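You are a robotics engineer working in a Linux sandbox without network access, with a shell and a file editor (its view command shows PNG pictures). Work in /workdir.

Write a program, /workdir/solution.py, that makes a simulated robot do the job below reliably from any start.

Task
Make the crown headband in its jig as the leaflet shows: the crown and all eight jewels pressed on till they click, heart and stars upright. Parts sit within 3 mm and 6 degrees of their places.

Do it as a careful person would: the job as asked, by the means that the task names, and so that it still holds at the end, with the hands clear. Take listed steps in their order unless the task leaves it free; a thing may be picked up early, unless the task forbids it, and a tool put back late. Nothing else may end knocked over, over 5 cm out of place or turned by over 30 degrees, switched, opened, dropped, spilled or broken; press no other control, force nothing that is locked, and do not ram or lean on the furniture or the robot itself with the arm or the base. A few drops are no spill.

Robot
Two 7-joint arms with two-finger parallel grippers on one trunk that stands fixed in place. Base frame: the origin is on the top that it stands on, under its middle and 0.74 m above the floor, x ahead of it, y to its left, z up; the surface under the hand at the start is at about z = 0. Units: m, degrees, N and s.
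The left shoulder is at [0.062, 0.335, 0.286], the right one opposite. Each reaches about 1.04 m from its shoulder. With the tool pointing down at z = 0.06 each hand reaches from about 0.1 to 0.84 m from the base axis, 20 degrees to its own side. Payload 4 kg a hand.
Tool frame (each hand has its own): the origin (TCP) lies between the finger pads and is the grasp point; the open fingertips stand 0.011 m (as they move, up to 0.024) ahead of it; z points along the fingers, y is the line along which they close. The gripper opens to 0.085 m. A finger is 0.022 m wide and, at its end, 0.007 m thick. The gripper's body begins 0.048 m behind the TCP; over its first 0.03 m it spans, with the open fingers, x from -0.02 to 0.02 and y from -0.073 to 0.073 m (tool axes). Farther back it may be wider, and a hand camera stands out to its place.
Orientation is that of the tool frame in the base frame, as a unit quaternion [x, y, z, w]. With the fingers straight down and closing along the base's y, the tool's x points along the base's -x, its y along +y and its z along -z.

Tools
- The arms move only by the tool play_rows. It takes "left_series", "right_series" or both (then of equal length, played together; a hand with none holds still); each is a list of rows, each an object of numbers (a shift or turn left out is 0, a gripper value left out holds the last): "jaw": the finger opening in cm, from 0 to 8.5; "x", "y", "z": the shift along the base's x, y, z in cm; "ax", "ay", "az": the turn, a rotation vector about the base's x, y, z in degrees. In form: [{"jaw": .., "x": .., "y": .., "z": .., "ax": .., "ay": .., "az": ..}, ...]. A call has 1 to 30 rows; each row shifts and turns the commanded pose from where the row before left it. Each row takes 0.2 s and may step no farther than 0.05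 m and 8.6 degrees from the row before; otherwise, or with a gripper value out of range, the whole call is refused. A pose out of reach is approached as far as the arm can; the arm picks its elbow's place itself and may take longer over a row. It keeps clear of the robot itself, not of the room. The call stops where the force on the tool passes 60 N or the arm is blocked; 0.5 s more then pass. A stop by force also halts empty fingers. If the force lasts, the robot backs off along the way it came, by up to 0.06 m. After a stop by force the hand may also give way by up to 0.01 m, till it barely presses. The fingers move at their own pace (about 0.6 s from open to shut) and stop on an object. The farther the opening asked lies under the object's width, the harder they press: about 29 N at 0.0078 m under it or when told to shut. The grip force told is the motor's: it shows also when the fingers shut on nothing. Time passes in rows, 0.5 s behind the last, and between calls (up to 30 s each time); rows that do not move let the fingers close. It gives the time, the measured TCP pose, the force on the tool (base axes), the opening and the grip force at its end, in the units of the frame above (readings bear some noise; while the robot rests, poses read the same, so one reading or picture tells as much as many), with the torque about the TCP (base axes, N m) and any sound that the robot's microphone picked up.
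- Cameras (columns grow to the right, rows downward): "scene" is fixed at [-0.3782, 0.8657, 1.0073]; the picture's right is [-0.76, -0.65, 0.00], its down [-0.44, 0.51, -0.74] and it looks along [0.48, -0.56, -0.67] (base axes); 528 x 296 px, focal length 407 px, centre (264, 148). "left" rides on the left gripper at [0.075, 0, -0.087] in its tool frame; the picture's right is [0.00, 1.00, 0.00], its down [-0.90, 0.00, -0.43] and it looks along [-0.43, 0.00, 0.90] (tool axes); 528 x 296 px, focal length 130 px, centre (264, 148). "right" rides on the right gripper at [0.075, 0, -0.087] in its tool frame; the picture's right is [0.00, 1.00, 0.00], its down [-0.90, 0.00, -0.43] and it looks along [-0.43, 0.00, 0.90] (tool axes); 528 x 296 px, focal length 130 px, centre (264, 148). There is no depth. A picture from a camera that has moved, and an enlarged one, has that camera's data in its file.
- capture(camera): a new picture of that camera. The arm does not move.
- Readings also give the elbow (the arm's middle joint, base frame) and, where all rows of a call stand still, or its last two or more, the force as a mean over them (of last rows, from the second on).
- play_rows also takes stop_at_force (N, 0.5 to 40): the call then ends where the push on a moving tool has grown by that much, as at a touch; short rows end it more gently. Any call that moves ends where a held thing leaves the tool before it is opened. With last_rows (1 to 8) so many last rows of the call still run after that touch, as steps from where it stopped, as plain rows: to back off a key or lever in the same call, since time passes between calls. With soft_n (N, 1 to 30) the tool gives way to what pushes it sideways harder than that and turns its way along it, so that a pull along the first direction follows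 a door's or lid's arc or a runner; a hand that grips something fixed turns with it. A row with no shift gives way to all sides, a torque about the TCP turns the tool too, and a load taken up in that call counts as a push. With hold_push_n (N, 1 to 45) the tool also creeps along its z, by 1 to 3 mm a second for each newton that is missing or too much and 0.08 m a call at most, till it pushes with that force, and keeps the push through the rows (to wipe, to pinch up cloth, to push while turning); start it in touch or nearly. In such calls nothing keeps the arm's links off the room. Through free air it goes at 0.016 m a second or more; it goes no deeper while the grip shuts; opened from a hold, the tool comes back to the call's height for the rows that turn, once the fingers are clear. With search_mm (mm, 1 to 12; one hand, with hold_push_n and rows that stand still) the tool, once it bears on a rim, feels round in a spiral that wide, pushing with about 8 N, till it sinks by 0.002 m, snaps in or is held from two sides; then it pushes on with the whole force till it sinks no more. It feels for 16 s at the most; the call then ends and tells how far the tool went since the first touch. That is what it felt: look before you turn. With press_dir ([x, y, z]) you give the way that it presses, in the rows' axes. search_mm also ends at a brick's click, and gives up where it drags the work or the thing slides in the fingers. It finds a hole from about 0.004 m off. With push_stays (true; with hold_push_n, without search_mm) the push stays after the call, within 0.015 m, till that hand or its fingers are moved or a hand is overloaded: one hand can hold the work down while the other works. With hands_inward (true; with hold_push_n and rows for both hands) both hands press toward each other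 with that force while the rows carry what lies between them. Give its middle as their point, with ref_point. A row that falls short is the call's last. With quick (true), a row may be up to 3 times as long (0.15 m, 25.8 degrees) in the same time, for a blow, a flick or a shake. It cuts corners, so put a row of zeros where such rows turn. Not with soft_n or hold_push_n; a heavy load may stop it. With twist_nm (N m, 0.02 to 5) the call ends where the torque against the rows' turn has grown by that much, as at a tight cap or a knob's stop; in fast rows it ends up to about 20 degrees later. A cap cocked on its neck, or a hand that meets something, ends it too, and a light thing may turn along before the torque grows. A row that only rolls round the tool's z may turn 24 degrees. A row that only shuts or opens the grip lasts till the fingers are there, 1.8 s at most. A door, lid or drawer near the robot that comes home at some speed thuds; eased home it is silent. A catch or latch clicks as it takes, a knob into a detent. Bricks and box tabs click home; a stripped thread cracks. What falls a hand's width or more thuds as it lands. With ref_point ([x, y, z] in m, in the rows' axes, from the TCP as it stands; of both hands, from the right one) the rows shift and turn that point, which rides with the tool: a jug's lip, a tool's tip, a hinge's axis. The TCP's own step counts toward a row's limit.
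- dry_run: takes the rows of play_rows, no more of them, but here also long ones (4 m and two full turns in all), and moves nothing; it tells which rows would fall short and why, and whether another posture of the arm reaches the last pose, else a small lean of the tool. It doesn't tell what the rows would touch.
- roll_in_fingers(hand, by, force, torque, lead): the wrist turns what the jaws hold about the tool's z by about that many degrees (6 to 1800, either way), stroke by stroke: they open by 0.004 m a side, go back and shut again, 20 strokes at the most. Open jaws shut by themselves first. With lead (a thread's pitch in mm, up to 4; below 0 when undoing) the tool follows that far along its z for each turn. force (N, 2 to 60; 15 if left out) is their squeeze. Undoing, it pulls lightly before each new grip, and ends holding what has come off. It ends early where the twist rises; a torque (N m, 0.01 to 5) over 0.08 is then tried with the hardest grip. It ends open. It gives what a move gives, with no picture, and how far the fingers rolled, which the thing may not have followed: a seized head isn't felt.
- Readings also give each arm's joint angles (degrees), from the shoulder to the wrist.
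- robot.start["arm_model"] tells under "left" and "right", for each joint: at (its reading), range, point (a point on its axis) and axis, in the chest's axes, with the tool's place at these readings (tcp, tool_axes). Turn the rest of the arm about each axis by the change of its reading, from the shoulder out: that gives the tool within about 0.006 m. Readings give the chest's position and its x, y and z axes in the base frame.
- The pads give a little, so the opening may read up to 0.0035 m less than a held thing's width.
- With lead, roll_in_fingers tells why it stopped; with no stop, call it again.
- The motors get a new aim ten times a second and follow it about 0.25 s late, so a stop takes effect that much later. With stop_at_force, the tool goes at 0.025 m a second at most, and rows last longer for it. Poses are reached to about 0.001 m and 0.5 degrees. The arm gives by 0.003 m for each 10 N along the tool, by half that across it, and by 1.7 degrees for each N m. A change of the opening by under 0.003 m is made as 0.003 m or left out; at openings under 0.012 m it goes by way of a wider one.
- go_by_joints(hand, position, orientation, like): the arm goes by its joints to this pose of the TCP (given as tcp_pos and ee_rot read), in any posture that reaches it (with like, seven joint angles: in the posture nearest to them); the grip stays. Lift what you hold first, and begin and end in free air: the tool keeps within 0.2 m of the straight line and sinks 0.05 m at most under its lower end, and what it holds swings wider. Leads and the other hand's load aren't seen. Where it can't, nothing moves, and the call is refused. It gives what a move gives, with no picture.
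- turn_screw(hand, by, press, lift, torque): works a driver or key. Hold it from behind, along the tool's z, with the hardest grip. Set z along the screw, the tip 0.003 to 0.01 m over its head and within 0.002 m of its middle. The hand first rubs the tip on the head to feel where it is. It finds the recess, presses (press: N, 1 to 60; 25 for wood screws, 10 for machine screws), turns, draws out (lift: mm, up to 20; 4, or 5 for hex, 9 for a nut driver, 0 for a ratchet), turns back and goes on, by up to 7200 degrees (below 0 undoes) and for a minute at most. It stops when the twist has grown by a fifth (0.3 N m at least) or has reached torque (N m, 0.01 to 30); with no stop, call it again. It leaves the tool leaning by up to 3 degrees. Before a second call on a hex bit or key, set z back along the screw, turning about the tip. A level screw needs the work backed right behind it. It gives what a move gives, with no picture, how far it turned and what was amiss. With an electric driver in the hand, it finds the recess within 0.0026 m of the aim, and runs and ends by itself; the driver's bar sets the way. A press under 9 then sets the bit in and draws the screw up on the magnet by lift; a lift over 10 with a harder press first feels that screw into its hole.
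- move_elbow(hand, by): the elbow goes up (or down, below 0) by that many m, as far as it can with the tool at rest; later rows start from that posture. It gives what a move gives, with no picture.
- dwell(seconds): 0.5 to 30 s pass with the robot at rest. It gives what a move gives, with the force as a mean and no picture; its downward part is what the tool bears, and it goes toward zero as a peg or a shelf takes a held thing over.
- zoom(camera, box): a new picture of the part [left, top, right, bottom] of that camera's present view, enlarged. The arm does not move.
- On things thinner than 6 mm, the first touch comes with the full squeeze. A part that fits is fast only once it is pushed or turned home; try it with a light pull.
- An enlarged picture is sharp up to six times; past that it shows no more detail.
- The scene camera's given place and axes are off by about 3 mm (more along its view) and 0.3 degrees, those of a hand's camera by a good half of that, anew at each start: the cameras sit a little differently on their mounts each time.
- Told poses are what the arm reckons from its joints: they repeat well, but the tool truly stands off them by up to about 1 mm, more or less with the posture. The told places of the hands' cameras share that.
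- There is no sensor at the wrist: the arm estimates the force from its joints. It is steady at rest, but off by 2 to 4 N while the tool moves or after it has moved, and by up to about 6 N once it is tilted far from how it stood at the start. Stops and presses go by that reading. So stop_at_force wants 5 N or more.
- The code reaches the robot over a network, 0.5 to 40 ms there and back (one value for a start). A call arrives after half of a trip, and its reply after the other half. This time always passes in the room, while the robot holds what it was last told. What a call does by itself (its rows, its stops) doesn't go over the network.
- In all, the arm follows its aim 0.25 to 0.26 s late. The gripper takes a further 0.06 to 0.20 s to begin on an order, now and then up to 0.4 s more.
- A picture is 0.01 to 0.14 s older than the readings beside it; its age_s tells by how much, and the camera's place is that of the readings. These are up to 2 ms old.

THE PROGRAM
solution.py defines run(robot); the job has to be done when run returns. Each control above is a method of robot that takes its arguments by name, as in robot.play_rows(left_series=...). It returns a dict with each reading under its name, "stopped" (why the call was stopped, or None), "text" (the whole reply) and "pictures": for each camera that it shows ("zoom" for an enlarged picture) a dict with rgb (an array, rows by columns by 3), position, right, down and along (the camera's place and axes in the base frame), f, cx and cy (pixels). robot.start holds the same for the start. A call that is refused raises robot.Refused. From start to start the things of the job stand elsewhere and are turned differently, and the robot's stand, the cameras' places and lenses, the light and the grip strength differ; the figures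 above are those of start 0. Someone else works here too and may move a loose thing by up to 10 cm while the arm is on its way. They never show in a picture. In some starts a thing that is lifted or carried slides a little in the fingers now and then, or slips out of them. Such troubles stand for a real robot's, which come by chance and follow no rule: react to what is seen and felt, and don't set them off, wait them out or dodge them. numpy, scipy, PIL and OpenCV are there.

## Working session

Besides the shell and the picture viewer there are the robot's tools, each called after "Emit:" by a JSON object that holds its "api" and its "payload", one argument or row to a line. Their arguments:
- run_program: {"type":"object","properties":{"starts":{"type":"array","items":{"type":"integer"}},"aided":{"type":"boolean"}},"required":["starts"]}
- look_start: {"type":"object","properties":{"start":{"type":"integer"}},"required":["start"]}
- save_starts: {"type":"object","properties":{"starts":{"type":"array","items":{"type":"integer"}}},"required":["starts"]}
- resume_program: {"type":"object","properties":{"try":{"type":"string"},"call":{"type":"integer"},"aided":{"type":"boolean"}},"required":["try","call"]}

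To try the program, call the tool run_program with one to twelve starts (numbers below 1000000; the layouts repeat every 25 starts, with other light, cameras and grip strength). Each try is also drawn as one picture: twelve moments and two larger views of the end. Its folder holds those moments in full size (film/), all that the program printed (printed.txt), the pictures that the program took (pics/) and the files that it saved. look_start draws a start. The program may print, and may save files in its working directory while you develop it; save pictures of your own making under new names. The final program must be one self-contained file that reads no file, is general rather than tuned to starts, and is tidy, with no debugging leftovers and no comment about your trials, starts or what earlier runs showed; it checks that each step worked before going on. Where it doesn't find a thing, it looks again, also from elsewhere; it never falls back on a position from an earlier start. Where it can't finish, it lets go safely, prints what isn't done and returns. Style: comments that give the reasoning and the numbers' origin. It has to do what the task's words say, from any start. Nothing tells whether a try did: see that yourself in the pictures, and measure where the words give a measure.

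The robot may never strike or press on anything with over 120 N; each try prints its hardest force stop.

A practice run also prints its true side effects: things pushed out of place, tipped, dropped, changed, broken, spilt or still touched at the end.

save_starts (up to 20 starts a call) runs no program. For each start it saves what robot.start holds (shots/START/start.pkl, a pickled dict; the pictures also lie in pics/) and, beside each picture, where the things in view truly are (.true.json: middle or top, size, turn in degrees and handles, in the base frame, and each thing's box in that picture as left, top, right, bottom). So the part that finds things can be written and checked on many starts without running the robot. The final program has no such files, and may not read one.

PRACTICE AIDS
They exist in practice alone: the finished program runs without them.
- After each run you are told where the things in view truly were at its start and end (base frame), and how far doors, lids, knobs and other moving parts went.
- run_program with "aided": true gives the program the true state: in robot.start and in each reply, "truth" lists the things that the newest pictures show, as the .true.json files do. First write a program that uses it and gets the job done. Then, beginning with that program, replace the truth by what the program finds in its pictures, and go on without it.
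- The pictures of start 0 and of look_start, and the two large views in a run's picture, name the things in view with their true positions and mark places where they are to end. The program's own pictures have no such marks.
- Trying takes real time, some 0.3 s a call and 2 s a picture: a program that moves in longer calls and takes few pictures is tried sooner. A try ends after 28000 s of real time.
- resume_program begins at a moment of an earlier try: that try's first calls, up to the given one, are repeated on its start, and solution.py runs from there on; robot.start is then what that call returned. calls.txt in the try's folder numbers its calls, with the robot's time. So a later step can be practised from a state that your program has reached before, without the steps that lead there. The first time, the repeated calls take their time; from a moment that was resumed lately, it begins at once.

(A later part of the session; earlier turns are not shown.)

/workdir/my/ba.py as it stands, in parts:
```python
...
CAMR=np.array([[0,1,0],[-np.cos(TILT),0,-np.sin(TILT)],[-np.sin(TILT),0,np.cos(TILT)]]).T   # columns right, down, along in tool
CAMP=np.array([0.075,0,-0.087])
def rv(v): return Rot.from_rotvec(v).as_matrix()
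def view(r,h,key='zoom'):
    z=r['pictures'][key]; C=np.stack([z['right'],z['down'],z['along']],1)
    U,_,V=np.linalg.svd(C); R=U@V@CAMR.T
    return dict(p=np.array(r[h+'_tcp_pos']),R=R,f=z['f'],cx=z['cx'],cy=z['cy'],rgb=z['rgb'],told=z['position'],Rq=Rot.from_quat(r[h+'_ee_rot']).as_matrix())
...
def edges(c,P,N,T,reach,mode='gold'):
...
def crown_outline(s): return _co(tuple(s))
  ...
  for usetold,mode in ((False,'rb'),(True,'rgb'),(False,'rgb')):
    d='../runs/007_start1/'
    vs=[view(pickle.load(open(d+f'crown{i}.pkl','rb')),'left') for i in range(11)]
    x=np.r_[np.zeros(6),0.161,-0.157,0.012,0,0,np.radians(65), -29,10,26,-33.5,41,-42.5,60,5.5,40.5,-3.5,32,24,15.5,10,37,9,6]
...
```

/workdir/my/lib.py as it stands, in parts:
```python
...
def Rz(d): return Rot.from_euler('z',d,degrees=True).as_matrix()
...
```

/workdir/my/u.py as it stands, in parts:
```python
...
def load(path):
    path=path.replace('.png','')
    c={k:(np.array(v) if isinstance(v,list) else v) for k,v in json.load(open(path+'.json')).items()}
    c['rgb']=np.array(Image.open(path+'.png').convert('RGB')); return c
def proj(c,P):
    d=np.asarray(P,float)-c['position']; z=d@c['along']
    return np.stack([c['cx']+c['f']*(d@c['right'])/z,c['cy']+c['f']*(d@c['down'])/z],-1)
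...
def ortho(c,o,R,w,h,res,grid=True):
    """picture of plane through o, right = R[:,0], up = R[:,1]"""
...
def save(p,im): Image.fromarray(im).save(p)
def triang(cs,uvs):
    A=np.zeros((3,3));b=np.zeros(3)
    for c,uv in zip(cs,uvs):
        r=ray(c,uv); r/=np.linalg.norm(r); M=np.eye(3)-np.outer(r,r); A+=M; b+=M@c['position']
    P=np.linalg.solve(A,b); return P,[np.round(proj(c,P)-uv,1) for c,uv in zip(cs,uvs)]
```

Emit:
{"api": "run_program", "payload": {
  "starts": [25,27,28,29,31,34,35,38,39,41,42,43],
  "aided": true
}}

```text
start 25: the program ran to its end; ended at 7 s after 10 calls; force stops 0; side effects: none; picture: runs/009_start25/film.png
truly, at the start (base frame, m): gold crown middle [0.283, 0.426, 0.007], turned -109.0 degrees; red heart jewel middle [0.21, -0.09, 0.01], turned -35.0 degrees; blue star jewel middle [0.229, -0.02, 0.01], turned -46.0 degrees; blue star jewel middle [0.193, -0.157, 0.01], turned -80.0 degrees; pink round jewel middle [0.235, -0.132, 0.01], turned -51.0 degrees; purple round jewel middle [0.254, -0.064, 0.01], turned -60.0 degrees; green round jewel middle [0.279, -0.107, 0.01], turned -60.0 degrees; leaflet middle [0.486, 0.293, 0.133], turned -88.0 degrees; jewel tray middle [0.21, -0.089, 0.005], turned -60.0 degrees; pink headband middle [0.148, 0.2, 0.016], turned -90.0 degrees
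truly, at the end (base frame, m): gold crown middle [0.283, 0.426, 0.007], turned -109.0 degrees; red heart jewel middle [0.21, -0.09, 0.01], turned -35.0 degrees; blue star jewel middle [0.229, -0.02, 0.01], turned -46.0 degrees; blue star jewel middle [0.193, -0.157, 0.01], turned -80.0 degrees; green round jewel middle [0.142, -0.071, 0.01], turned -60.0 degrees; pink round jewel middle [0.235, -0.132, 0.01], turned -51.0 degrees; pink round jewel middle [0.167, -0.114, 0.01], turned -40.0 degrees; pink headband middle [0.148, 0.2, 0.016], turned -90.0 degrees; leaflet middle [0.486, 0.293, 0.133], turned -88.0 degrees; jewel tray middle [0.21, -0.089, 0.005], turned -60.0 degrees

start 27: the program ran to its end; ended at 6 s after 8 calls; force stops 0; side effects: none; picture: runs/009_start27/film.png
truly, at the start (base frame, m): gold crown middle [0.13, 0.114, 0.016], turned -22.0 degrees; red heart jewel middle [0.223, -0.292, 0.01], turned -61.0 degrees; blue star jewel middle [0.271, -0.238, 0.01], turned -72.0 degrees; blue star jewel middle [0.179, -0.346, 0.01], turned -106.0 degrees; green round jewel middle [0.17, -0.246, 0.01], turned -86.0 degrees; pink round jewel middle [0.228, -0.342, 0.01], turned -77.0 degrees; purple round jewel middle [0.274, -0.288, 0.01], turned -86.0 degrees; pink round jewel middle [0.174, -0.296, 0.01], turned -66.0 degrees; green round jewel middle [0.278, -0.338, 0.01], turned -86.0 degrees; leaflet middle [0.487, -0.086, 0.133], turned -94.0 degrees; pink headband middle [0.148, -0.1, 0.016], turned -90.0 degrees; jewel tray middle [0.224, -0.292, 0.005], turned -86.0 degrees
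truly, at the end (base frame, m): gold crown middle [0.13, 0.114, 0.016], turned -22.0 degrees; red heart jewel middle [0.223, -0.292, 0.01], turned -61.0 degrees; blue star jewel middle [0.271, -0.238, 0.01], turned -72.0 degrees; blue star jewel middle [0.179, -0.346, 0.01], turned -106.0 degrees; green round jewel middle [0.17, -0.246, 0.01], turned -86.0 degrees; pink round jewel middle [0.228, -0.342, 0.01], turned -77.0 degrees; purple round jewel middle [0.274, -0.288, 0.01], turned -86.0 degrees; pink round jewel middle [0.174, -0.296, 0.01], turned -66.0 degrees; green round jewel middle [0.278, -0.338, 0.01], turned -86.0 degrees; leaflet middle [0.487, -0.086, 0.133], turned -94.0 degrees; pink headband middle [0.148, -0.1, 0.016], turned -90.0 degrees; jewel tray middle [0.224, -0.292, 0.005], turned -86.0 degrees

start 28: the program ran to its end; ended at 5 s after 9 calls; force stops 0; side effects: none; picture: runs/009_start28/film.png
truly, at the start (base frame, m): gold crown middle [0.216, 0.278, 0.011], turned -55.0 degrees; red heart jewel middle [0.161, -0.144, 0.01], turned -60.0 degrees; green round jewel middle [0.216, -0.189, 0.01], turned -85.0 degrees; leaflet middle [0.473, 0.051, 0.133], turned -83.0 degrees; pink headband middle [0.148, 0.1, 0.016], turned -90.0 degrees
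truly, at the end (base frame, m): gold crown middle [0.216, 0.278, 0.011], turned -55.0 degrees; red heart jewel middle [0.161, -0.144, 0.01], turned -60.0 degrees; blue star jewel middle [0.209, -0.089, 0.01], turned -71.0 degrees; blue star jewel middle [0.118, -0.198, 0.01], turned -105.0 degrees; green round jewel middle [0.108, -0.098, 0.01], turned -85.0 degrees; pink round jewel middle [0.167, -0.194, 0.01], turned -76.0 degrees; purple round jewel middle [0.212, -0.139, 0.01], turned -85.0 degrees; pink round jewel middle [0.113, -0.148, 0.01], turned -65.0 degrees; green round jewel middle [0.216, -0.189, 0.01], turned -85.0 degrees; leaflet middle [0.473, 0.051, 0.133], turned -83.0 degrees; pink headband middle [0.148, 0.1, 0.016], turned -90.0 degrees; jewel tray middle [0.162, -0.144, 0.005], turned -85.0 degrees

start 29: the program ran to its end; ended at 9 s after 10 calls; force stops 0; side effects: none; picture: runs/009_start29/film.png
truly, at the start (base frame, m): gold crown middle [0.168, -0.132, 0.007], turned -114.0 degrees; red heart jewel middle [0.4, -0.527, 0.01], turned -48.0 degrees; blue star jewel middle [0.436, -0.464, 0.01], turned -59.0 degrees; blue star jewel middle [0.369, -0.589, 0.01], turned -93.0 degrees; green round jewel middle [0.339, -0.493, 0.01], turned -73.0 degrees; pink round jewel middle [0.415, -0.574, 0.01], turned -64.0 degrees; purple round jewel middle [0.449, -0.512, 0.01], turned -73.0 degrees; pink round jewel middle [0.353, -0.541, 0.01], turned -53.0 degrees; green round jewel middle [0.463, -0.56, 0.01], turned -73.0 degrees; jewel tray middle [0.401, -0.527, 0.005], turned -73.0 degrees; leaflet middle [0.552, -0.2, 0.133], turned -32.0 degrees; pink headband middle [0.246, -0.32, 0.016], turned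 -45.0 degrees
truly, at the end (base frame, m): gold crown middle [0.168, -0.132, 0.007], turned -114.0 degrees; red heart jewel middle [0.4, -0.527, 0.01], turned -48.0 degrees; blue star jewel middle [0.436, -0.464, 0.01], turned -59.0 degrees; blue star jewel middle [0.369, -0.589, 0.01], turned -93.0 degrees; green round jewel middle [0.339, -0.493, 0.01], turned -73.0 degrees; pink round jewel middle [0.415, -0.574, 0.01], turned -64.0 degrees; purple round jewel middle [0.449, -0.512, 0.01], turned -73.0 degrees; pink round jewel middle [0.353, -0.541, 0.01], turned -53.0 degrees; green round jewel middle [0.463, -0.56, 0.01], turned -73.0 degrees; pink headband middle [0.246, -0.32, 0.016], turned -45.0 degrees; leaflet middle [0.552, -0.2, 0.133], turned -32.0 degrees

start 31: the program ran to its end; ended at 5 s after 9 calls; force stops 0; side effects: none; picture: runs/009_start31/film.png
truly, at the start (base frame, m): gold crown middle [0.202, 0.299, 0.014], turned -52.0 degrees; red heart jewel middle [0.22, -0.153, 0.01], turned -38.0 degrees; blue star jewel middle [0.243, -0.084, 0.01], turned -49.0 degrees; blue star jewel middle [0.2, -0.219, 0.01], turned -83.0 degrees; green round jewel middle [0.153, -0.13, 0.01], turned -63.0 degrees; pink round jewel middle [0.243, -0.196, 0.01], turned -54.0 degrees; purple round jewel middle [0.265, -0.129, 0.01], turned -63.0 degrees; pink round jewel middle [0.176, -0.175, 0.01], turned -43.0 degrees; green round jewel middle [0.287, -0.174, 0.01], turned -63.0 degrees; leaflet middle [0.427, 0.218, 0.133], turned -83.0 degrees; pink headband middle [0.148, 0.1, 0.016], turned -90.0 degrees; jewel tray middle [0.22, -0.152, 0.005], turned -63.0 degrees
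truly, at the end (base frame, m): gold crown middle [0.202, 0.299, 0.014], turned -52.0 degrees; red heart jewel middle [0.22, -0.153, 0.01], turned -38.0 degrees; blue star jewel middle [0.243, -0.084, 0.01], turned -49.0 degrees; blue star jewel middle [0.2, -0.219, 0.01], turned -83.0 degrees; green round jewel middle [0.153, -0.13, 0.01], turned -63.0 degrees; pink round jewel middle [0.243, -0.196, 0.01], turned -54.0 degrees; purple round jewel middle [0.265, -0.129, 0.01], turned -63.0 degrees; pink round jewel middle [0.176, -0.175, 0.01], turned -43.0 degrees; green round jewel middle [0.287, -0.174, 0.01], turned -63.0 degrees; leaflet middle [0.427, 0.218, 0.133], turned -83.0 degrees; jewel tray middle [0.22, -0.152, 0.005], turned -63.0 degrees; pink headband middle [0.148, 0.1, 0.016], turned -90.0 degrees

start 34: the program ran to its end; ended at 8 s after 9 calls; force stops 0; side effects: none; picture: runs/009_start34/film.png
truly, at the start (base frame, m): gold crown middle [0.113, -0.138, 0.019], turned 122.0 degrees; red heart jewel middle [0.364, -0.524, 0.01], turned 7.0 degrees; blue star jewel middle [0.332, -0.459, 0.01], turned -4.0 degrees; blue star jewel middle [0.397, -0.585, 0.01], turned -38.0 degrees; green round jewel middle [0.301, -0.555, 0.01], turned -18.0 degrees; pink round jewel middle [0.412, -0.538, 0.01], turned -9.0 degrees; purple round jewel middle [0.38, -0.475, 0.01], turned -18.0 degrees; pink round jewel middle [0.349, -0.571, 0.01], turned 2.0 degrees; green round jewel middle [0.427, -0.491, 0.01], turned -18.0 degrees; leaflet middle [0.356, -0.063, 0.133], turned -40.0 degrees; jewel tray middle [0.364, -0.523, 0.005], turned -18.0 degrees; pink headband middle [0.246, -0.32, 0.016], turned -45.0 degrees
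truly, at the end (base frame, m): gold crown middle [0.113, -0.138, 0.019], turned 122.0 degrees; red heart jewel middle [0.364, -0.524, 0.01], turned 7.0 degrees; blue star jewel middle [0.332, -0.459, 0.01], turned -4.0 degrees; blue star jewel middle [0.397, -0.585, 0.01], turned -38.0 degrees; green round jewel middle [0.301, -0.555, 0.01], turned -18.0 degrees; pink round jewel middle [0.412, -0.538, 0.01], turned -9.0 degrees; purple round jewel middle [0.38, -0.475, 0.01], turned -18.0 degrees; pink round jewel middle [0.349, -0.571, 0.01], turned 2.0 degrees; green round jewel middle [0.427, -0.491, 0.01], turned -18.0 degrees; leaflet middle [0.356, -0.063, 0.133], turned -40.0 degrees; pink headband middle [0.246, -0.32, 0.016], turned -45.0 degrees

start 35: the program ran to its end; ended at 7 s after 9 calls; force stops 0; side effects: none; picture: runs/009_start35/film.png
truly, at the start (base frame, m): gold crown middle [0.19, -0.091, 0.007], turned -42.0 degrees; red heart jewel middle [0.39, -0.525, 0.01], turned 6.0 degrees; blue star jewel middle [0.359, -0.459, 0.01], turned -5.0 degrees; blue star jewel middle [0.421, -0.587, 0.01], turned -39.0 degrees; green round jewel middle [0.326, -0.555, 0.01], turned -19.0 degrees; pink round jewel middle [0.437, -0.541, 0.01], turned -10.0 degrees; purple round jewel middle [0.406, -0.477, 0.01], turned -19.0 degrees; pink round jewel middle [0.373, -0.571, 0.01], turned 1.0 degrees; green round jewel middle [0.453, -0.494, 0.01], turned -19.0 degrees; leaflet middle [0.375, -0.026, 0.133], turned -43.0 degrees; jewel tray middle [0.39, -0.524, 0.005], turned -19.0 degrees; pink headband middle [0.246, -0.32, 0.016], turned -45.0 degrees
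truly, at the end (base frame, m): gold crown middle [0.19, -0.091, 0.007], turned -42.0 degrees; red heart jewel middle [0.39, -0.525, 0.01], turned 6.0 degrees; blue star jewel middle [0.359, -0.459, 0.01], turned -5.0 degrees; blue star jewel middle [0.421, -0.587, 0.01], turned -39.0 degrees; green round jewel middle [0.326, -0.555, 0.01], turned -19.0 degrees; purple round jewel middle [0.406, -0.477, 0.01], turned -19.0 degrees; pink round jewel middle [0.373, -0.571, 0.01], turned 1.0 degrees; green round jewel middle [0.453, -0.494, 0.01], turned -19.0 degrees; leaflet middle [0.375, -0.026, 0.133], turned -43.0 degrees; pink headband middle [0.246, -0.32, 0.016], turned -45.0 degrees

start 38: the program ran to its end; ended at 7 s after 8 calls; force stops 0; side effects: none; picture: runs/009_start38/film.png
truly, at the start (base frame, m): gold crown middle [0.146, -0.056, 0.007], turned 82.0 degrees; red heart jewel middle [0.393, -0.476, 0.01], turned -6.0 degrees; blue star jewel middle [0.376, -0.406, 0.01], turned -17.0 degrees; blue star jewel middle [0.411, -0.543, 0.01], turned -51.0 degrees; green round jewel middle [0.324, -0.492, 0.01], turned -31.0 degrees; pink round jewel middle [0.436, -0.501, 0.01], turned -22.0 degrees; purple round jewel middle [0.419, -0.433, 0.01], turned -31.0 degrees; pink round jewel middle [0.367, -0.518, 0.01], turned -11.0 degrees; green round jewel middle [0.461, -0.458, 0.01], turned -31.0 degrees; leaflet middle [0.48, -0.102, 0.133], turned -46.0 degrees; jewel tray middle [0.393, -0.475, 0.005], turned -31.0 degrees; pink headband middle [0.211, -0.284, 0.016], turned -45.0 degrees
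truly, at the end (base frame, m): gold crown middle [0.146, -0.056, 0.007], turned 82.0 degrees; red heart jewel middle [0.393, -0.476, 0.01], turned -6.0 degrees; blue star jewel middle [0.376, -0.406, 0.01], turned -17.0 degrees; blue star jewel middle [0.411, -0.543, 0.01], turned -51.0 degrees; green round jewel middle [0.324, -0.492, 0.01], turned -31.0 degrees; pink round jewel middle [0.436, -0.501, 0.01], turned -22.0 degrees; purple round jewel middle [0.419, -0.433, 0.01], turned -31.0 degrees; pink round jewel middle [0.367, -0.518, 0.01], turned -11.0 degrees; green round jewel middle [0.461, -0.458, 0.01], turned -31.0 degrees; pink headband middle [0.211, -0.284, 0.016], turned -45.0 degrees; leaflet middle [0.48, -0.102, 0.133], turned -46.0 degrees; jewel tray middle [0.393, -0.475, 0.005], turned -31.0 degrees

start 39: the program ran to its end; ended at 8 s after 9 calls; force stops 0; side effects: none; picture: runs/009_start39/film.png
truly, at the start (base frame, m): gold crown middle [0.07, -0.114, 0.017], turned -129.0 degrees; red heart jewel middle [0.456, -0.506, 0.01], turned -41.0 degrees; blue star jewel middle [0.483, -0.439, 0.01], turned -52.0 degrees; blue star jewel middle [0.432, -0.571, 0.01], turned -86.0 degrees; green round jewel middle [0.39, -0.48, 0.01], turned -66.0 degrees; pink round jewel middle [0.476, -0.551, 0.01], turned -57.0 degrees; purple round jewel middle [0.502, -0.485, 0.01], turned -66.0 degrees; pink round jewel middle [0.41, -0.525, 0.01], turned -46.0 degrees; jewel tray middle [0.456, -0.505, 0.005], turned -66.0 degrees; leaflet middle [0.501, -0.163, 0.133], turned -39.0 degrees; pink headband middle [0.246, -0.32, 0.016], turned -45.0 degrees
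truly, at the end (base frame, m): gold crown middle [0.07, -0.114, 0.017], turned -129.0 degrees; red heart jewel middle [0.456, -0.506, 0.01], turned -41.0 degrees; blue star jewel middle [0.483, -0.439, 0.01], turned -52.0 degrees; blue star jewel middle [0.432, -0.571, 0.01], turned -86.0 degrees; green round jewel middle [0.39, -0.48, 0.01], turned -66.0 degrees; purple round jewel middle [0.502, -0.485, 0.01], turned -66.0 degrees; pink round jewel middle [0.41, -0.525, 0.01], turned -46.0 degrees; green round jewel middle [0.522, -0.531, 0.01], turned -66.0 degrees; leaflet middle [0.501, -0.163, 0.133], turned -39.0 degrees; pink headband middle [0.246, -0.32, 0.016], turned -45.0 degrees

start 41: the program ran to its end; ended at 6 s after 10 calls; force stops 0; side effects: none; picture: runs/009_start41/film.png
truly, at the start (base frame, m): gold crown middle [0.233, 0.253, 0.007], turned 8.0 degrees; red heart jewel middle [0.158, -0.125, 0.01], turned -67.0 degrees; blue star jewel middle [0.212, -0.077, 0.01], turned -78.0 degrees; blue star jewel middle [0.108, -0.173, 0.01], turned -112.0 degrees; pink round jewel middle [0.157, -0.175, 0.01], turned -83.0 degrees; pink round jewel middle [0.109, -0.123, 0.01], turned -72.0 degrees; leaflet middle [0.468, 0.145, 0.133], turned -78.0 degrees; pink headband middle [0.148, 0.1, 0.016], turned -90.0 degrees; jewel tray middle [0.159, -0.125, 0.005], turned -92.0 degrees
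truly, at the end (base frame, m): gold crown middle [0.233, 0.253, 0.007], turned 8.0 degrees; red heart jewel middle [0.158, -0.125, 0.01], turned -67.0 degrees; blue star jewel middle [0.212, -0.077, 0.01], turned -78.0 degrees; blue star jewel middle [0.108, -0.173, 0.01], turned -112.0 degrees; green round jewel middle [0.111, -0.073, 0.01], turned -92.0 degrees; pink round jewel middle [0.157, -0.175, 0.01], turned -83.0 degrees; purple round jewel middle [0.209, -0.127, 0.01], turned -92.0 degrees; pink round jewel middle [0.109, -0.123, 0.01], turned -72.0 degrees; green round jewel middle [0.207, -0.177, 0.01], turned -92.0 degrees; leaflet middle [0.468, 0.145, 0.133], turned -78.0 degrees; pink headband middle [0.148, 0.1, 0.016], turned -90.0 degrees; jewel tray middle [0.159, -0.125, 0.005], turned -92.0 degrees

start 42: the program ran to its end; ended at 7 s after 9 calls; force stops 0; side effects: none; picture: runs/009_start42/film.png
truly, at the start (base frame, m): gold crown middle [0.196, 0.249, 0.017], turned -125.0 degrees; red heart jewel middle [0.228, -0.286, 0.01], turned -62.0 degrees; blue star jewel middle [0.278, -0.233, 0.01], turned -73.0 degrees; blue star jewel middle [0.183, -0.339, 0.01], turned -107.0 degrees; green round jewel middle [0.177, -0.239, 0.01], turned -87.0 degrees; pink round jewel middle [0.232, -0.336, 0.01], turned -78.0 degrees; purple round jewel middle [0.279, -0.283, 0.01], turned -87.0 degrees; pink round jewel middle [0.179, -0.289, 0.01], turned -67.0 degrees; green round jewel middle [0.282, -0.333, 0.01], turned -87.0 degrees; leaflet middle [0.501, -0.073, 0.133], turned -91.0 degrees
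truly, at the end (base frame, m): gold crown middle [0.196, 0.249, 0.017], turned -125.0 degrees; red heart jewel middle [0.228, -0.286, 0.01], turned -62.0 degrees; blue star jewel middle [0.278, -0.233, 0.01], turned -73.0 degrees; blue star jewel middle [0.183, -0.339, 0.01], turned -107.0 degrees; green round jewel middle [0.177, -0.239, 0.01], turned -87.0 degrees; pink round jewel middle [0.232, -0.336, 0.01], turned -78.0 degrees; purple round jewel middle [0.279, -0.283, 0.01], turned -87.0 degrees; pink round jewel middle [0.179, -0.289, 0.01], turned -67.0 degrees; green round jewel middle [0.282, -0.333, 0.01], turned -87.0 degrees; jewel tray middle [0.229, -0.286, 0.005], turned -87.0 degrees; leaflet middle [0.501, -0.073, 0.133], turned -91.0 degrees; pink headband middle [0.148, 0.0, 0.016], turned -90.0 degrees

start 43: the program ran to its end; ended at 6 s after 8 calls; force stops 0; side effects: none; picture: runs/009_start43/film.png
truly, at the start (base frame, m): gold crown middle [0.094, -0.121, 0.018], turned 76.0 degrees; red heart jewel middle [0.392, -0.461, 0.01], turned -21.0 degrees; blue star jewel middle [0.395, -0.388, 0.01], turned -32.0 degrees; blue star jewel middle [0.391, -0.53, 0.01], turned -66.0 degrees; green round jewel middle [0.322, -0.458, 0.01], turned -46.0 degrees; pink round jewel middle [0.427, -0.496, 0.01], turned -37.0 degrees; purple round jewel middle [0.428, -0.425, 0.01], turned -46.0 degrees; pink round jewel middle [0.356, -0.494, 0.01], turned -26.0 degrees; green round jewel middle [0.463, -0.461, 0.01], turned -46.0 degrees; leaflet middle [0.468, -0.121, 0.133], turned -38.0 degrees; jewel tray middle [0.392, -0.46, 0.005], turned -46.0 degrees; pink headband middle [0.246, -0.32, 0.016], turned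 -45.0 degrees
truly, at the end (base frame, m): gold crown middle [0.094, -0.121, 0.018], turned 76.0 degrees; red heart jewel middle [0.392, -0.461, 0.01], turned -21.0 degrees; blue star jewel middle [0.395, -0.388, 0.01], turned -32.0 degrees; blue star jewel middle [0.391, -0.53, 0.01], turned -66.0 degrees; green round jewel middle [0.322, -0.458, 0.01], turned -46.0 degrees; pink round jewel middle [0.427, -0.496, 0.01], turned -37.0 degrees; purple round jewel middle [0.428, -0.425, 0.01], turned -46.0 degrees; pink round jewel middle [0.356, -0.494, 0.01], turned -26.0 degrees; green round jewel middle [0.463, -0.461, 0.01], turned -46.0 degrees; leaflet middle [0.468, -0.121, 0.133], turned -38.0 degrees; pink headband middle [0.246, -0.32, 0.016], turned -45.0 degrees; jewel tray middle [0.392, -0.46, 0.005], turned -46.0 degrees
```

```bash
cd /workdir/my; python3 -c "
from u import *
import pickle
ims=[]
for s in (25,34,39,42):
    o=pickle.load(open(f'../runs/009_start{s}/ov.pkl','rb'))
    ims.append(np.hstack([o['right']['pictures']['right']['rgb'],o['leftA']['pictures']['zoom']['rgb'],o['rightF']['pictures']['zoom']['rgb']]))
save('a.png',np.vstack(ims))
"
```

```text
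(no output)
```

View /workdir/my/a.png

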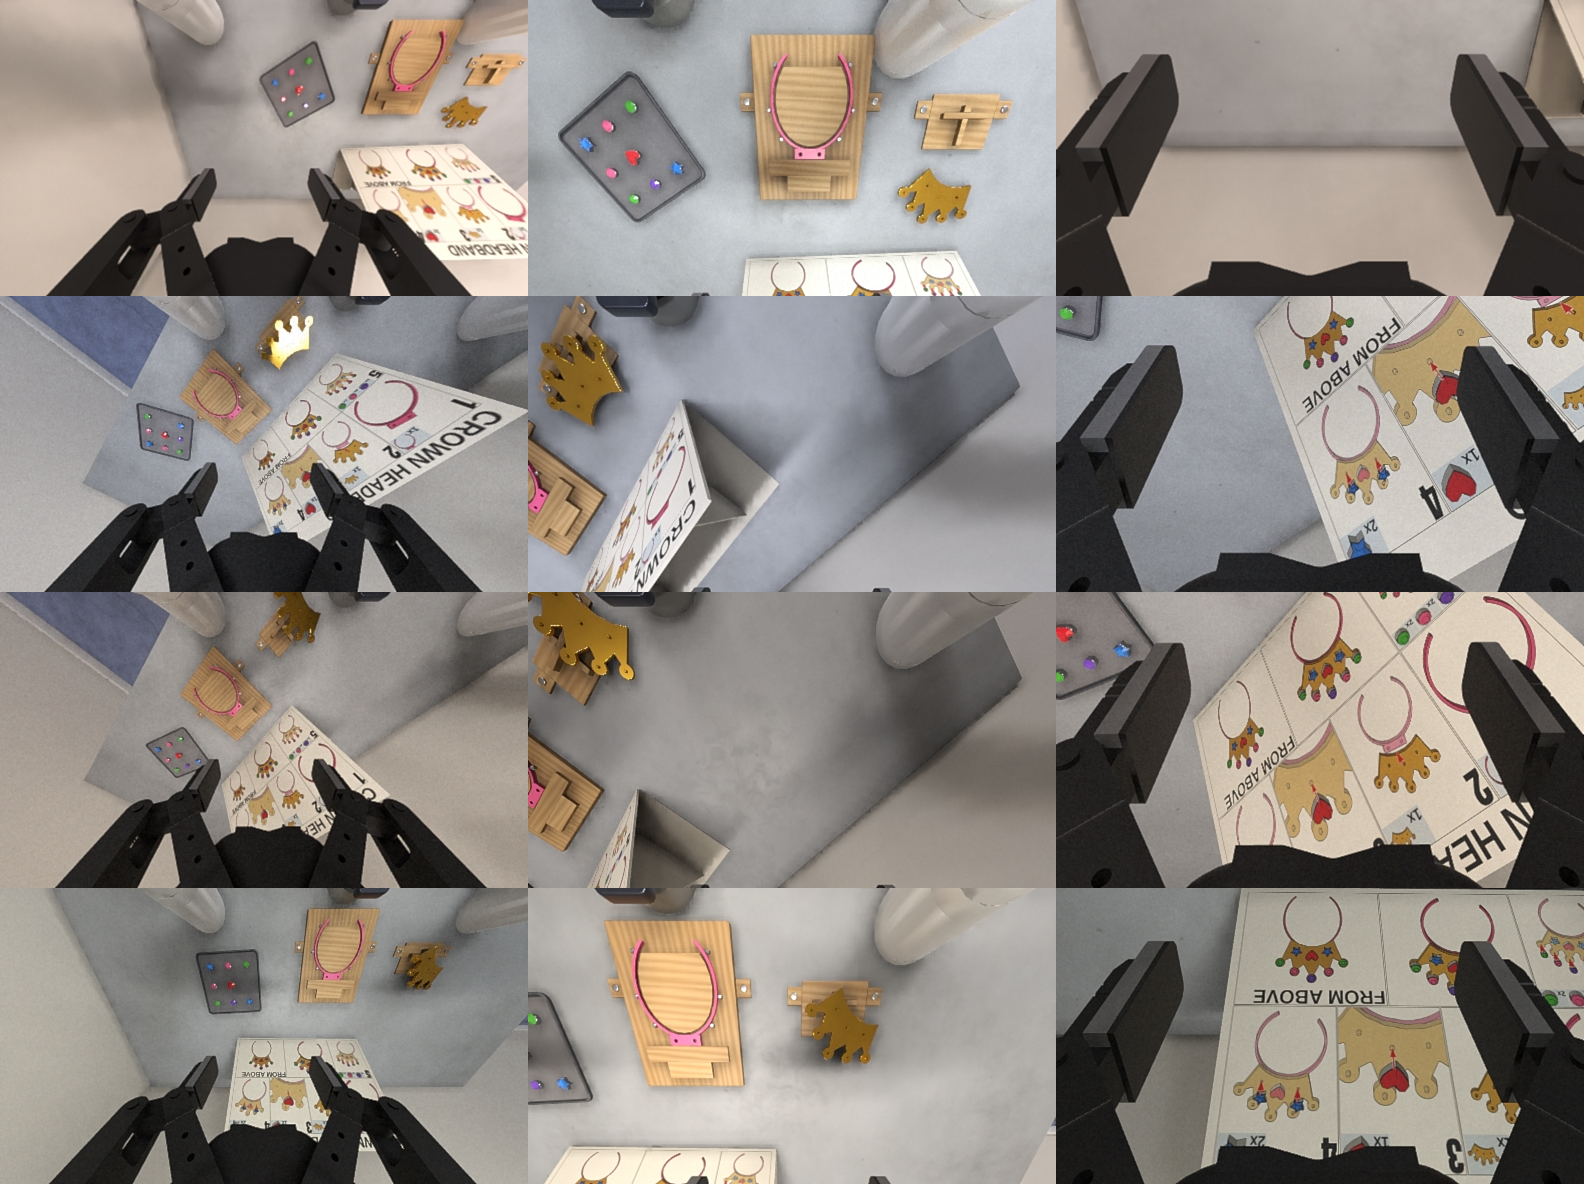

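```bash
cd /workdir/my; export OMP_NUM_THREADS=1; cat > fb.py <<'E'
from ba import *
import glob
np.set_printoptions(suppress=True,linewidth=200)
def fmodel(s,w):
    z1,b,a,zb,c,zt=s[:6]; P=[];T=[];N=[];ID=[]
    for sg in(-1,1):
        L=[((11,w+2.5,z1),(11,w+6.3,z1),(0,0,1),5),((11,w+b,-24),(11,w+b,7),(0,1,0),14),((11,w+a,-24),(11,w+a,5),(0,-1,0),14),
           ((11,w+2.5,zb),(11,w+6.3,zb),(0,0,-1),5),((-11,w+c,-20),(-11,w+c,3),(-1,0,0),12),((-5,w,zt),(5,w,zt),(0,0,1),8)]
        for i,(p,q,n,k) in enumerate(L):
            p,q,n=[np.array(v,float)*[1,sg,1] for v in(p,q,n)]
            for u in np.linspace(0,1,k): P.append(p+u*(q-p));T.append((q-p)/np.linalg.norm(q-p));N.append(n);ID.append(i)
    return np.array(P)/1000,np.array(N),np.array(T),np.array(ID)
def fedges(c,P,N,T,ID,reach):
    uv=proj(c,P); t=proj(c,P+1e-4*T)-uv; t/=np.linalg.norm(t,axis=1,keepdims=True); n=np.stack([t[:,1],-t[:,0]],1)
    n*=np.sign(((proj(c,P+1e-4*N)-uv)*n).sum(1))[:,None]
    s=np.arange(-reach-2,reach+2.01,0.25); im=c['rgb'].astype(np.float32).mean(2); prof=0
    for k in(-1,0,1):
        q=(uv[:,None]+s[None,:,None]*n[:,None]+k*t[:,None]-0.5).astype(np.float32)
        prof=prof+cv2.remap(im,q[...,0],q[...,1],cv2.INTER_CUBIC,borderMode=cv2.BORDER_REPLICATE)/3
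    g=ndi.gaussian_filter1d(prof,3,axis=1,order=1)*4*np.array([1,-1,-1,-1,1,1])[ID][:,None]
    g2=g[:,8:-8]; i=np.argmax(g2,1); j=np.arange(len(i)); a,b,cc=g[j,i+7],g[j,i+8],g[j,i+9]
    off=s[i+8]+0.25*0.5*(a-cc)/np.minimum(a-2*b+cc,-1e-6)
    return uv+off[:,None]*n,n,(i>0)&(i<g2.shape[1]-1)&(b>1.5),b
def tcam(z,m):
    C=rv(m[3:])@CAMR
    return dict(position=CAMP+m[:3],right=C[:,0],down=C[:,1],along=C[:,2],f=z['f'],cx=z['cx'],cy=z['cy'],rgb=z['rgb'])
if __name__=='__main__':
    D=[]
    for f in sorted(glob.glob('../runs/009*/ov.pkl')):
        o=pickle.load(open(f,'rb'))
        for h in('left','right'): D.append((o[h+'F']['pictures']['zoom'],o['read'][h+'_width']*500,f[-9:-7]+h[0]))
    s=np.array([10,7.6,1.3,-26.5,0,11.]); M=np.zeros((len(D),6))
    # coarse: silhouettes by image shift
    for k,(z,w,nm) in enumerate(D):
        g=cv2.GaussianBlur(z['rgb'].astype(np.float32).mean(2),(0,0),1); g=np.minimum(g,np.percentile(g,10)*2+20)
        P,N,T,ID=fmodel(s,w); best=[]
        for dx in np.arange(-5,5.1,.4):
            for dy in np.arange(-5,5.1,.4):
              for dz in np.arange(-4,4.1,1.):
                m=np.array([dx,dy,dz,0,0,0])/1000; c=tcam(z,m); a=proj(c,P+N*.0008).astype(int);b=proj(c,P-N*.0008).astype(int)
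                best.append((((g[a[:,1],a[:,0]]-g[b[:,1],b[:,0]])*np.array([1,-1,-1,-1,1,1])[ID]).clip(-20,20).sum(),dx,dy,dz))
        M[k,:3]=np.array(max(best)[1:])/1000
    for reach in(4,3,2,1.5):
        obs=[fedges(tcam(z,M[k]),*fmodel(s,w),reach) for k,(z,w,nm) in enumerate(D)]
        def res(x):
            out=[]; m=x[6:].reshape(-1,6); fm={w:fmodel(x[:6],w) for w in set(d[1] for d in D)}
            for k,((z,w,nm),(uv,n,ok,b)) in enumerate(zip(D,obs)):
                out.append(((proj(tcam(z,m[k]),fm[w][0])-uv)*n).sum(1)*ok)
            return np.r_[np.concatenate(out),(m[:,:3]/0.002).ravel()*.3,(m[:,3:]/0.003).ravel()*.3]
        r=least_squares(res,np.r_[s,M.ravel()],loss='soft_l1',f_scale=0.3,x_scale='jac',max_nfev=10); s=r.x[:6];M=r.x[6:].reshape(-1,6)
        print(reach,np.median(abs(r.fun)),s.round(2))
    ID=fmodel(s,42)[3]; R=r.fun[:len(ID)*len(D)].reshape(len(D),-1)
    for k in range(len(D)): print(D[k][2],D[k][1],(M[k,:3]*1000).round(2),np.degrees(M[k,3:]).round(2),np.median(abs(R[k])).round(2),obs[k][2].mean().round(2))
    print(np.median(R,0).round(2)); print(M.mean(0),M.std(0))
    J=r.jac[:,6:12]; C=np.linalg.inv(J.T@J)*0.3**2; print(np.sqrt(np.diag(C))*[1e3,1e3,1e3,57,57,57])
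    ims=[]
    for k in (0,5,11,20):
        im=(255*(D[k][0]['rgb']/255.)**.6).astype(np.uint8); im=cv2.resize(im,None,fx=3,fy=3,interpolation=cv2.INTER_CUBIC)
        for p in proj(tcam(D[k][0],M[k]),fmodel(s,D[k][1])[0]): cv2.circle(im,tuple((p*3-.5).round().astype(int)),1,(255,0,0),-1)
        ims.append(im[100:650,50:420])
    save('a.png',np.hstack(ims))
E
time python3 fb.py
```

```text
Traceback (most recent call last):
  File "/workdir/my/fb.py", line 41, in <module>
    best.append((((g[a[:,1],a[:,0]]-g[b[:,1],b[:,0]])*np.array([1,-1,-1,-1,1,1])[ID]).clip(-20,20).sum(),dx,dy,dz))
                   ~^^^^^^^^^^^^^^^
IndexError: index 529 is out of bounds for axis 1 with size 528

real	0m0.546s
user	0m0.401s
sys	0m0.069s
```

View /workdir/my/a.png

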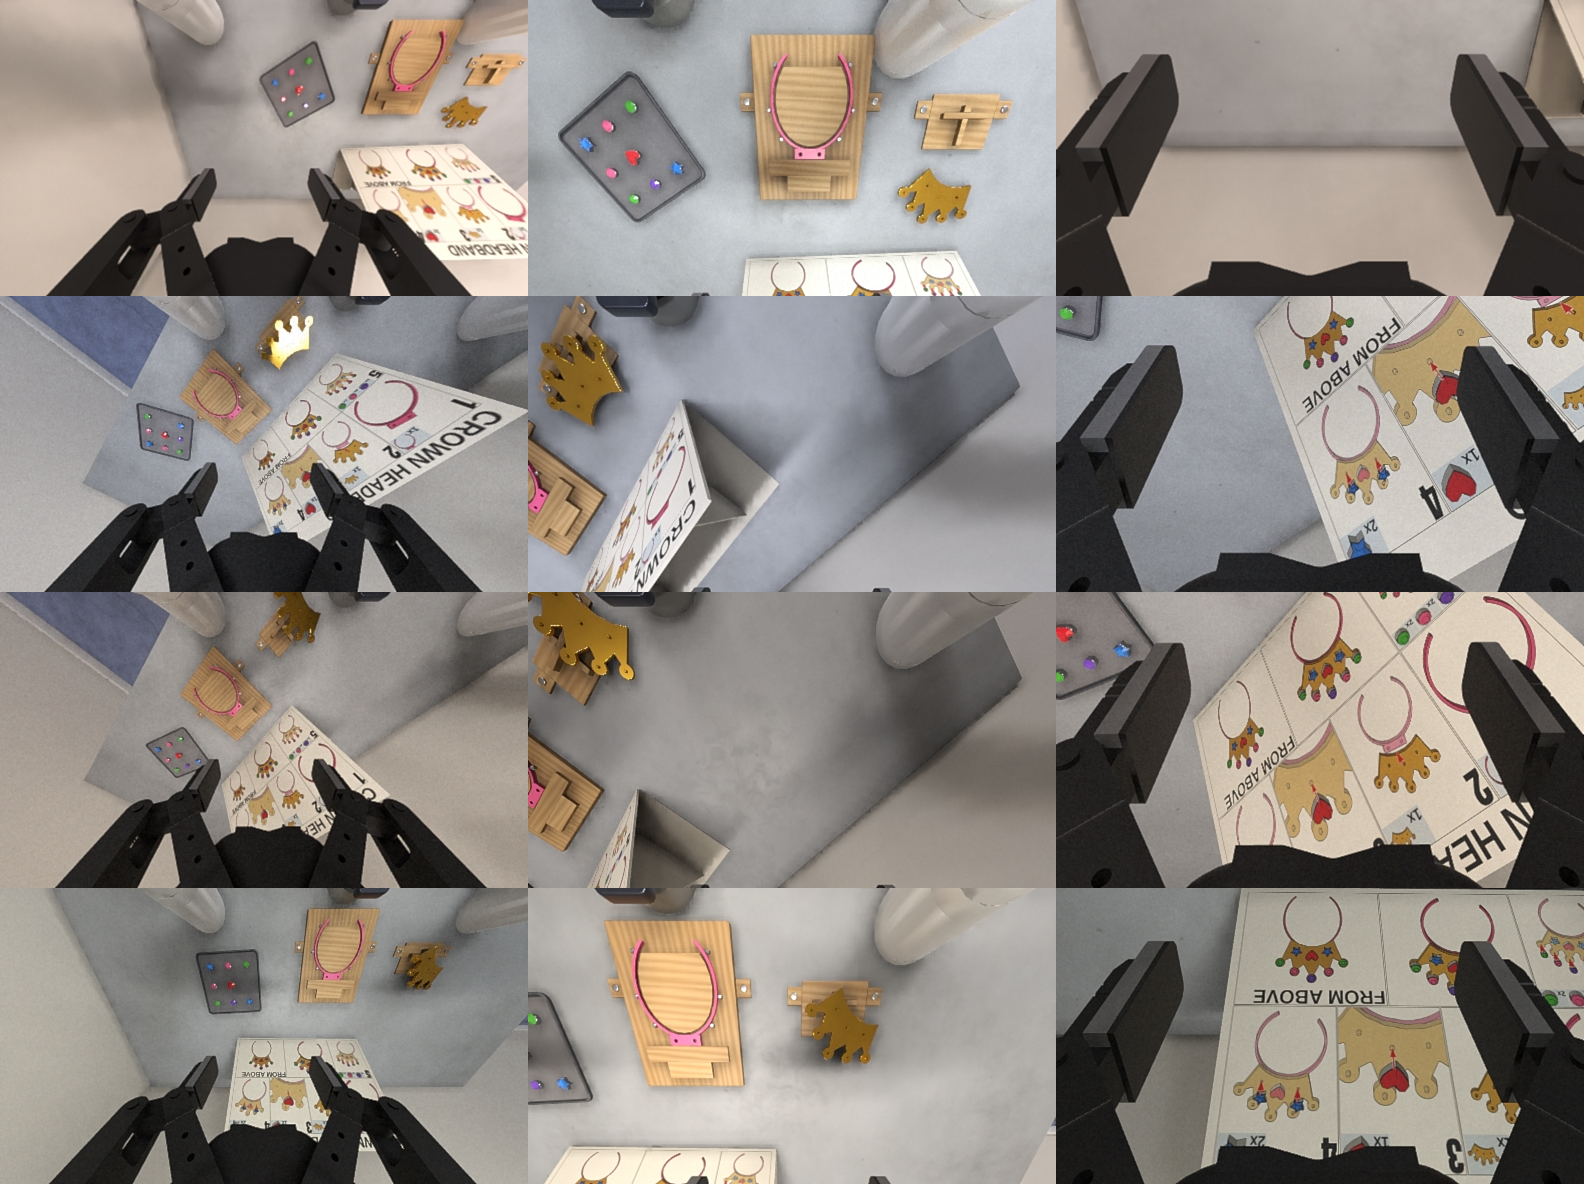

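```bash
cd /workdir/my; export OMP_NUM_THREADS=1; sed -i 's/a=proj(c,P+N\*.0008).astype(int);b=proj(c,P-N\*.0008).astype(int)/a=proj(c,P+N*.0008).astype(int).clip(0,[527,295]);b=proj(c,P-N*.0008).astype(int).clip(0,[527,295])/' fb.py; time python3 fb.py
```

```text
4 0.10140690567768226 [  7.46   6.53   1.46 -26.37   0.02  11.1 ]
3 0.08373864133898354 [  7.46   6.55   1.44 -26.34   0.01  11.1 ]
2 0.06714275311821905 [  6.88   6.63   1.51 -26.98   0.07  10.36]
1.5 0.06334970484807259 [  7.01   6.65   1.54 -26.91   0.09  10.41]
25l 42.6 [ 0.56  0.23 -1.66] [-0.07 -0.03 -0.07] 0.06 0.94
25r 42.6 [-0.37  1.63  0.8 ] [-0.07 -0.07  0.02] 0.06 0.93
27l 42.65 [ 1.85  1.08 -0.49] [ 0.03  0.18 -0.17] 0.07 0.92
27r 42.65 [-0.1  -1.58  2.8 ] [ 0.07 -0.    0.12] 0.07 0.92
28l 42.65 [-0.94  2.86  0.72] [ 0.08  0.16 -0.09] 0.1 0.93
28r 42.65 [0.98 2.14 0.7 ] [-0.11 -0.17  0.26] 0.07 0.93
29l 42.6 [-0.33  0.53 -1.72] [0.21 0.11 0.02] 0.07 0.94
29r 42.6 [-0.54  0.52  1.2 ] [-0.   -0.03 -0.04] 0.04 0.93
31l 42.55 [-0.15 -0.63 -0.06] [-0.05 -0.05 -0.05] 0.09 0.94
31r 42.55 [0.77 0.95 1.75] [-0.11  0.06 -0.06] 0.07 0.93
34l 42.65 [ 0.25  0.5  -2.57] [ 0.21  0.09 -0.07] 0.05 0.93
34r 42.65 [-1.97 -0.12  1.13] [ 0.02 -0.13 -0.15] 0.05 0.93
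35l 42.55 [ 2.46 -0.97 -3.82] [0.14 0.01 0.08] 0.08 0.91
35r 42.55 [-0.53 -1.61 -0.17] [-0.03 -0.14  0.2 ] 0.05 0.94
38l 42.65 [ 1.07 -0.28 -3.15] [-0.09  0.11  0.06] 0.08 0.94
38r 42.65 [-1.56  0.7   0.38] [-0.06 -0.08  0.1 ] 0.04 0.93
39l 42.6 [-1.08 -0.26  0.65] [ 0.1  -0.03  0.01] 0.03 0.93
39r 42.6 [-1.4  -1.89 -0.17] [-0.06  0.1   0.16] 0.04 0.93
41l 42.6 [-1.02 -0.67 -0.57] [ 0.05  0.15 -0.05] 0.06 0.92
41r 42.6 [-1.06  2.28  2.72] [ 0.1  -0.01  0.13] 0.05 0.95
42l 42.65 [-0.64  1.47 -3.52] [-0.07 -0.21 -0.13] 0.05 0.92
42r 42.65 [-0.48  0.42  0.15] [0.03 0.   0.  ] 0.05 0.92
43l 42.65 [-1.08  0.83  0.29] [-0.02 -0.07  0.05] 0.08 0.92
43r 42.65 [2.11 1.38 0.76] [ 0.03 -0.1  -0.03] 0.12 0.94
[-0.07 -0.08 -0.05 -0.11  0.36  0.03  0.01  0.   -0.03 -0.04  0.02 -0.04 -0.02 -0.05  0.    0.    0.    0.    0.    0.01  0.02  0.    0.02 -0.    0.01  0.03  0.02  0.03 -0.   -0.01  0.01  0.01  0.
  0.05  0.05  0.08  0.06 -0.3  -0.05 -0.07 -0.01 -0.   -0.01 -0.02 -0.03 -0.08 -0.03 -0.04  0.02  0.02 -0.02 -0.   -0.01 -0.01 -0.01  0.01  0.02  0.01 -0.04 -0.04 -0.05 -0.05  0.34  0.02  0.01 -0.
 -0.01 -0.01  0.06 -0.02  0.01 -0.04  0.07  0.    0.    0.    0.    0.02  0.03  0.02  0.01  0.03 -0.01 -0.01 -0.04 -0.04 -0.   -0.05 -0.05 -0.03 -0.05  0.04  0.03  0.02  0.02 -0.17 -0.    0.04  0.04
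  0.03  0.04  0.05  0.02 -0.04  0.05  0.05  0.03  0.02  0.04 -0.05 -0.01  0.03  0.   -0.01  0.04 -0.02]
[-0.00013361  0.00039625 -0.0001601   0.00024348 -0.00010917  0.00021091] [0.00115043 0.00122204 0.00174541 0.0015843  0.00183529 0.00186934]
[0.0950639  0.1663761  0.07871316 0.0508352  0.06985037 0.0578868 ]
real	0m18.304s
user	0m18.170s
sys	0m0.111s
```

```bash
cd /workdir/my; export OMP_NUM_THREADS=1; cat > ba2.py <<'E'
from fb import *
FS=np.array([7.01,6.65,1.54,-26.91,0.09,10.41])
def calib(zs,w,m0):
    m=np.array(m0,float)
    for reach in(10,5,3,2):
        fm=fmodel(FS,w); obs=[fedges(tcam(z,m),*fm,reach) for z in zs]
        obs=[(uv,n,ok&(uv[:,0]>3)&(uv[:,0]<525)&(uv[:,1]<292)) for uv,n,ok,b in obs]
        r=least_squares(lambda m:np.concatenate([((proj(tcam(z,m),fm[0])-uv)*n).sum(1)*ok for z,(uv,n,ok) in zip(zs,obs)]+[m[:3]/.002*.3,m[3:]/.002*.3]),m,loss='soft_l1',f_scale=.3,x_scale='jac'); m=r.x
    return m
if __name__=='__main__':
  d='../runs/007_start1/'
  m=calib([pickle.load(open(d+f'fing85_{s}.pkl','rb'))['pictures']['zoom'] for s in(-1,1)],42.55,[-.0025,.001,.001,0,0,0]); print(m[:3]*1000,np.degrees(m[3:]))
  np.save('m1.npy',m)
  vs=[view(pickle.load(open(d+f'crown{i}.pkl','rb')),'left') for i in range(11)]
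  for mode in('rgb','rb'):
    x=np.load('ba1.npy')[:29]; x[:6]=m; x[28]=4; x=np.r_[x,np.zeros(6*len(vs))]
    def model(x,v,k,side=None):
        P,N,T=crown_outline(x[12:28]); e=x[29+6*k:35+6*k]; R=rv(e[3:])@rv([0,0,x[11]])@rv([x[9],x[10],0]); c=cam(v,m)
        P=P@R.T+x[6:9]+e[:3];N=N@R.T;T=T@R.T
        if side is None: side=((c['position']-P)*N).sum(1)>-0.005
        return c,P,N,T,side
    for reach in (6,4,3,2,1.5):
        obs=[]
        for k,v in enumerate(vs):
            c,P,N,T,side=model(x,v,k); obs.append(edges(c,P,N,T,reach,mode)+(side,))
        def res(x):
            out=[]
            for k,(v,(uv,n,ok,b,side)) in enumerate(zip(vs,obs)):
                c,P,N,T,_=model(x,v,k,side); out.append(((proj(c,P)-uv)*n).sum(1)[ok&~side])
            e=x[29:].reshape(-1,6)
            return np.r_[np.concatenate(out),e[:,:3].ravel()*1000*.5,e[:,3:].ravel()*57*2,(x[26]-37)*10,x[:6]-m,x[28]-4]
        r=least_squares(res,x,loss='soft_l1',f_scale=reach/6,x_scale='jac',max_nfev=15); x=r.x
    print(mode,np.median(abs(r.fun)),len(r.fun))
    print('pose',(x[6:9]*1000).round(2),np.degrees(x[9:12]).round(2)); print(x[12:29].round(2)); print((x[29:].reshape(-1,6)*[1e3,1e3,1e3,57,57,57]).round(2).T)
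    if mode=='rgb': np.save('ba2.npy',x)
E
time python3 ba2.py
```

```text
[-3.31334563  1.25860444  1.12446804] [-0.13220713  0.1451618   0.06269368]
rgb 0.19892110294037418 1837
pose [ 161.87 -157.36   13.52] [-0.32 -0.02 64.96]
[-28.44   9.96  26.54 -33.17  41.05 -42.31  60.03   5.73  40.1   -3.81  32.01  23.8   14.91   9.55  37.     8.79   4.  ]
[[ 0.08  0.19  0.4   0.36  0.19 -0.2  -0.36 -0.48 -0.44 -0.19  0.37]
 [ 0.14 -0.02  0.22  0.31  0.04 -0.02 -0.28 -0.21 -0.14 -0.06  0.03]
 [ 0.79  0.45 -0.16  0.08 -0.16  0.13 -0.14 -0.37 -0.64 -0.18  0.47]
 [ 0.23  0.19  0.25  0.04 -0.11 -0.41  0.48 -0.05 -0.04 -0.21 -0.14]
 [-0.15  0.43 -0.06  0.14  0.49 -0.01 -0.14 -0.05  0.02  0.09 -0.48]
 [-0.1   0.11  0.06 -0.05 -0.07 -0.13 -0.01  0.03 -0.01  0.07  0.09]]
rb 0.2148761583191731 1750
pose [ 161.95 -157.33   12.92] [ 0.13 -0.23 64.85]
[-28.77   9.96  26.67 -33.57  41.39 -42.75  60.3    5.87  40.45  -3.75  32.08  24.01  15.19   9.52  37.     8.86   4.  ]
[[-0.07  0.16  0.48  0.21  0.51  0.   -0.29 -0.68 -0.17 -0.16 -0.01]
 [ 0.12 -0.18  0.1   0.55 -0.1   0.25 -0.42 -0.11 -0.48  0.46 -0.1 ]
 [ 0.31  0.36  0.15  0.9  -0.44 -0.21 -0.25 -0.39  0.97 -0.62 -0.15]
 [ 0.15 -0.05  0.45  0.35 -0.05 -0.58  0.55 -0.56  1.97 -0.76 -0.43]
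 [ 0.19 -0.03 -0.2   0.26  0.66 -0.04  0.08 -0.19 -0.21 -0.42  0.17]
 [-0.01 -0.03 -0.   -0.15  0.19  0.07 -0.05 -0.01 -0.4   0.08  0.1 ]]
real	0m5.846s
user	0m5.733s
sys	0m0.088s
```

```bash
cd /workdir/my; export OMP_NUM_THREADS=1; cat > j1.py <<'E'
from ba2 import *
d='../runs/005_start1/pics/'
m=calib([load(d+'039_zoom')],42.55,np.zeros(6)); print(m[:3]*1000,np.degrees(m[3:]))
def C(n,p):
    z=load(d+n); v=view({'pictures':{'zoom':z},'r_tcp_pos':p,'r_ee_rot':[0,1,0,0]},'r'); return cam(v,m)
p1=[0.4891,-0.4988,0.0635];p2=[0.4141,-0.4987,0.0378]
for z in (0.0125,):
  ims=[ortho(C('034_zoom',p1),[0.414,-0.499,z],Rz(-49),0.03,0.03,0.00008),ortho(C('040_zoom',p2),[0.414,-0.499,z],Rz(-49),0.03,0.03,0.00008),
     ortho(C('035_zoom',p1),[0.449,-0.435,z],Rz(-60),0.03,0.03,0.00008),ortho(C('036_zoom',p1),[0.428,-0.546,z],Rz(-65),0.03,0.03,0.00008)]
  save('a.png',np.hstack(ims))
a,b=C('034_zoom',p1),C('040_zoom',p2)
print('tip',triang([a,b],[(731-528,99),(1265-1056,406-296)]))
print('notch',triang([a,b],[(804-528,190),(1330-1056,476-296)]))
print('tip foot',hit(b,(1266-1056,385-296),0.004))
E
python3 j1.py
```

```text
[ 1.5405181   2.07751913 -2.76854061] [-0.05235551  0.1054395  -0.01451233]
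tip (array([ 0.40575662, -0.50620137,  0.01216743]), [array([1.6, 0. ]), array([-1.5,  0. ])])
notch (array([ 0.41910383, -0.49473643,  0.01384324]), [array([-0.2,  0. ]), array([ 0.2, -0. ])])
tip foot [ 0.40621758 -0.50625109  0.004     ]
```

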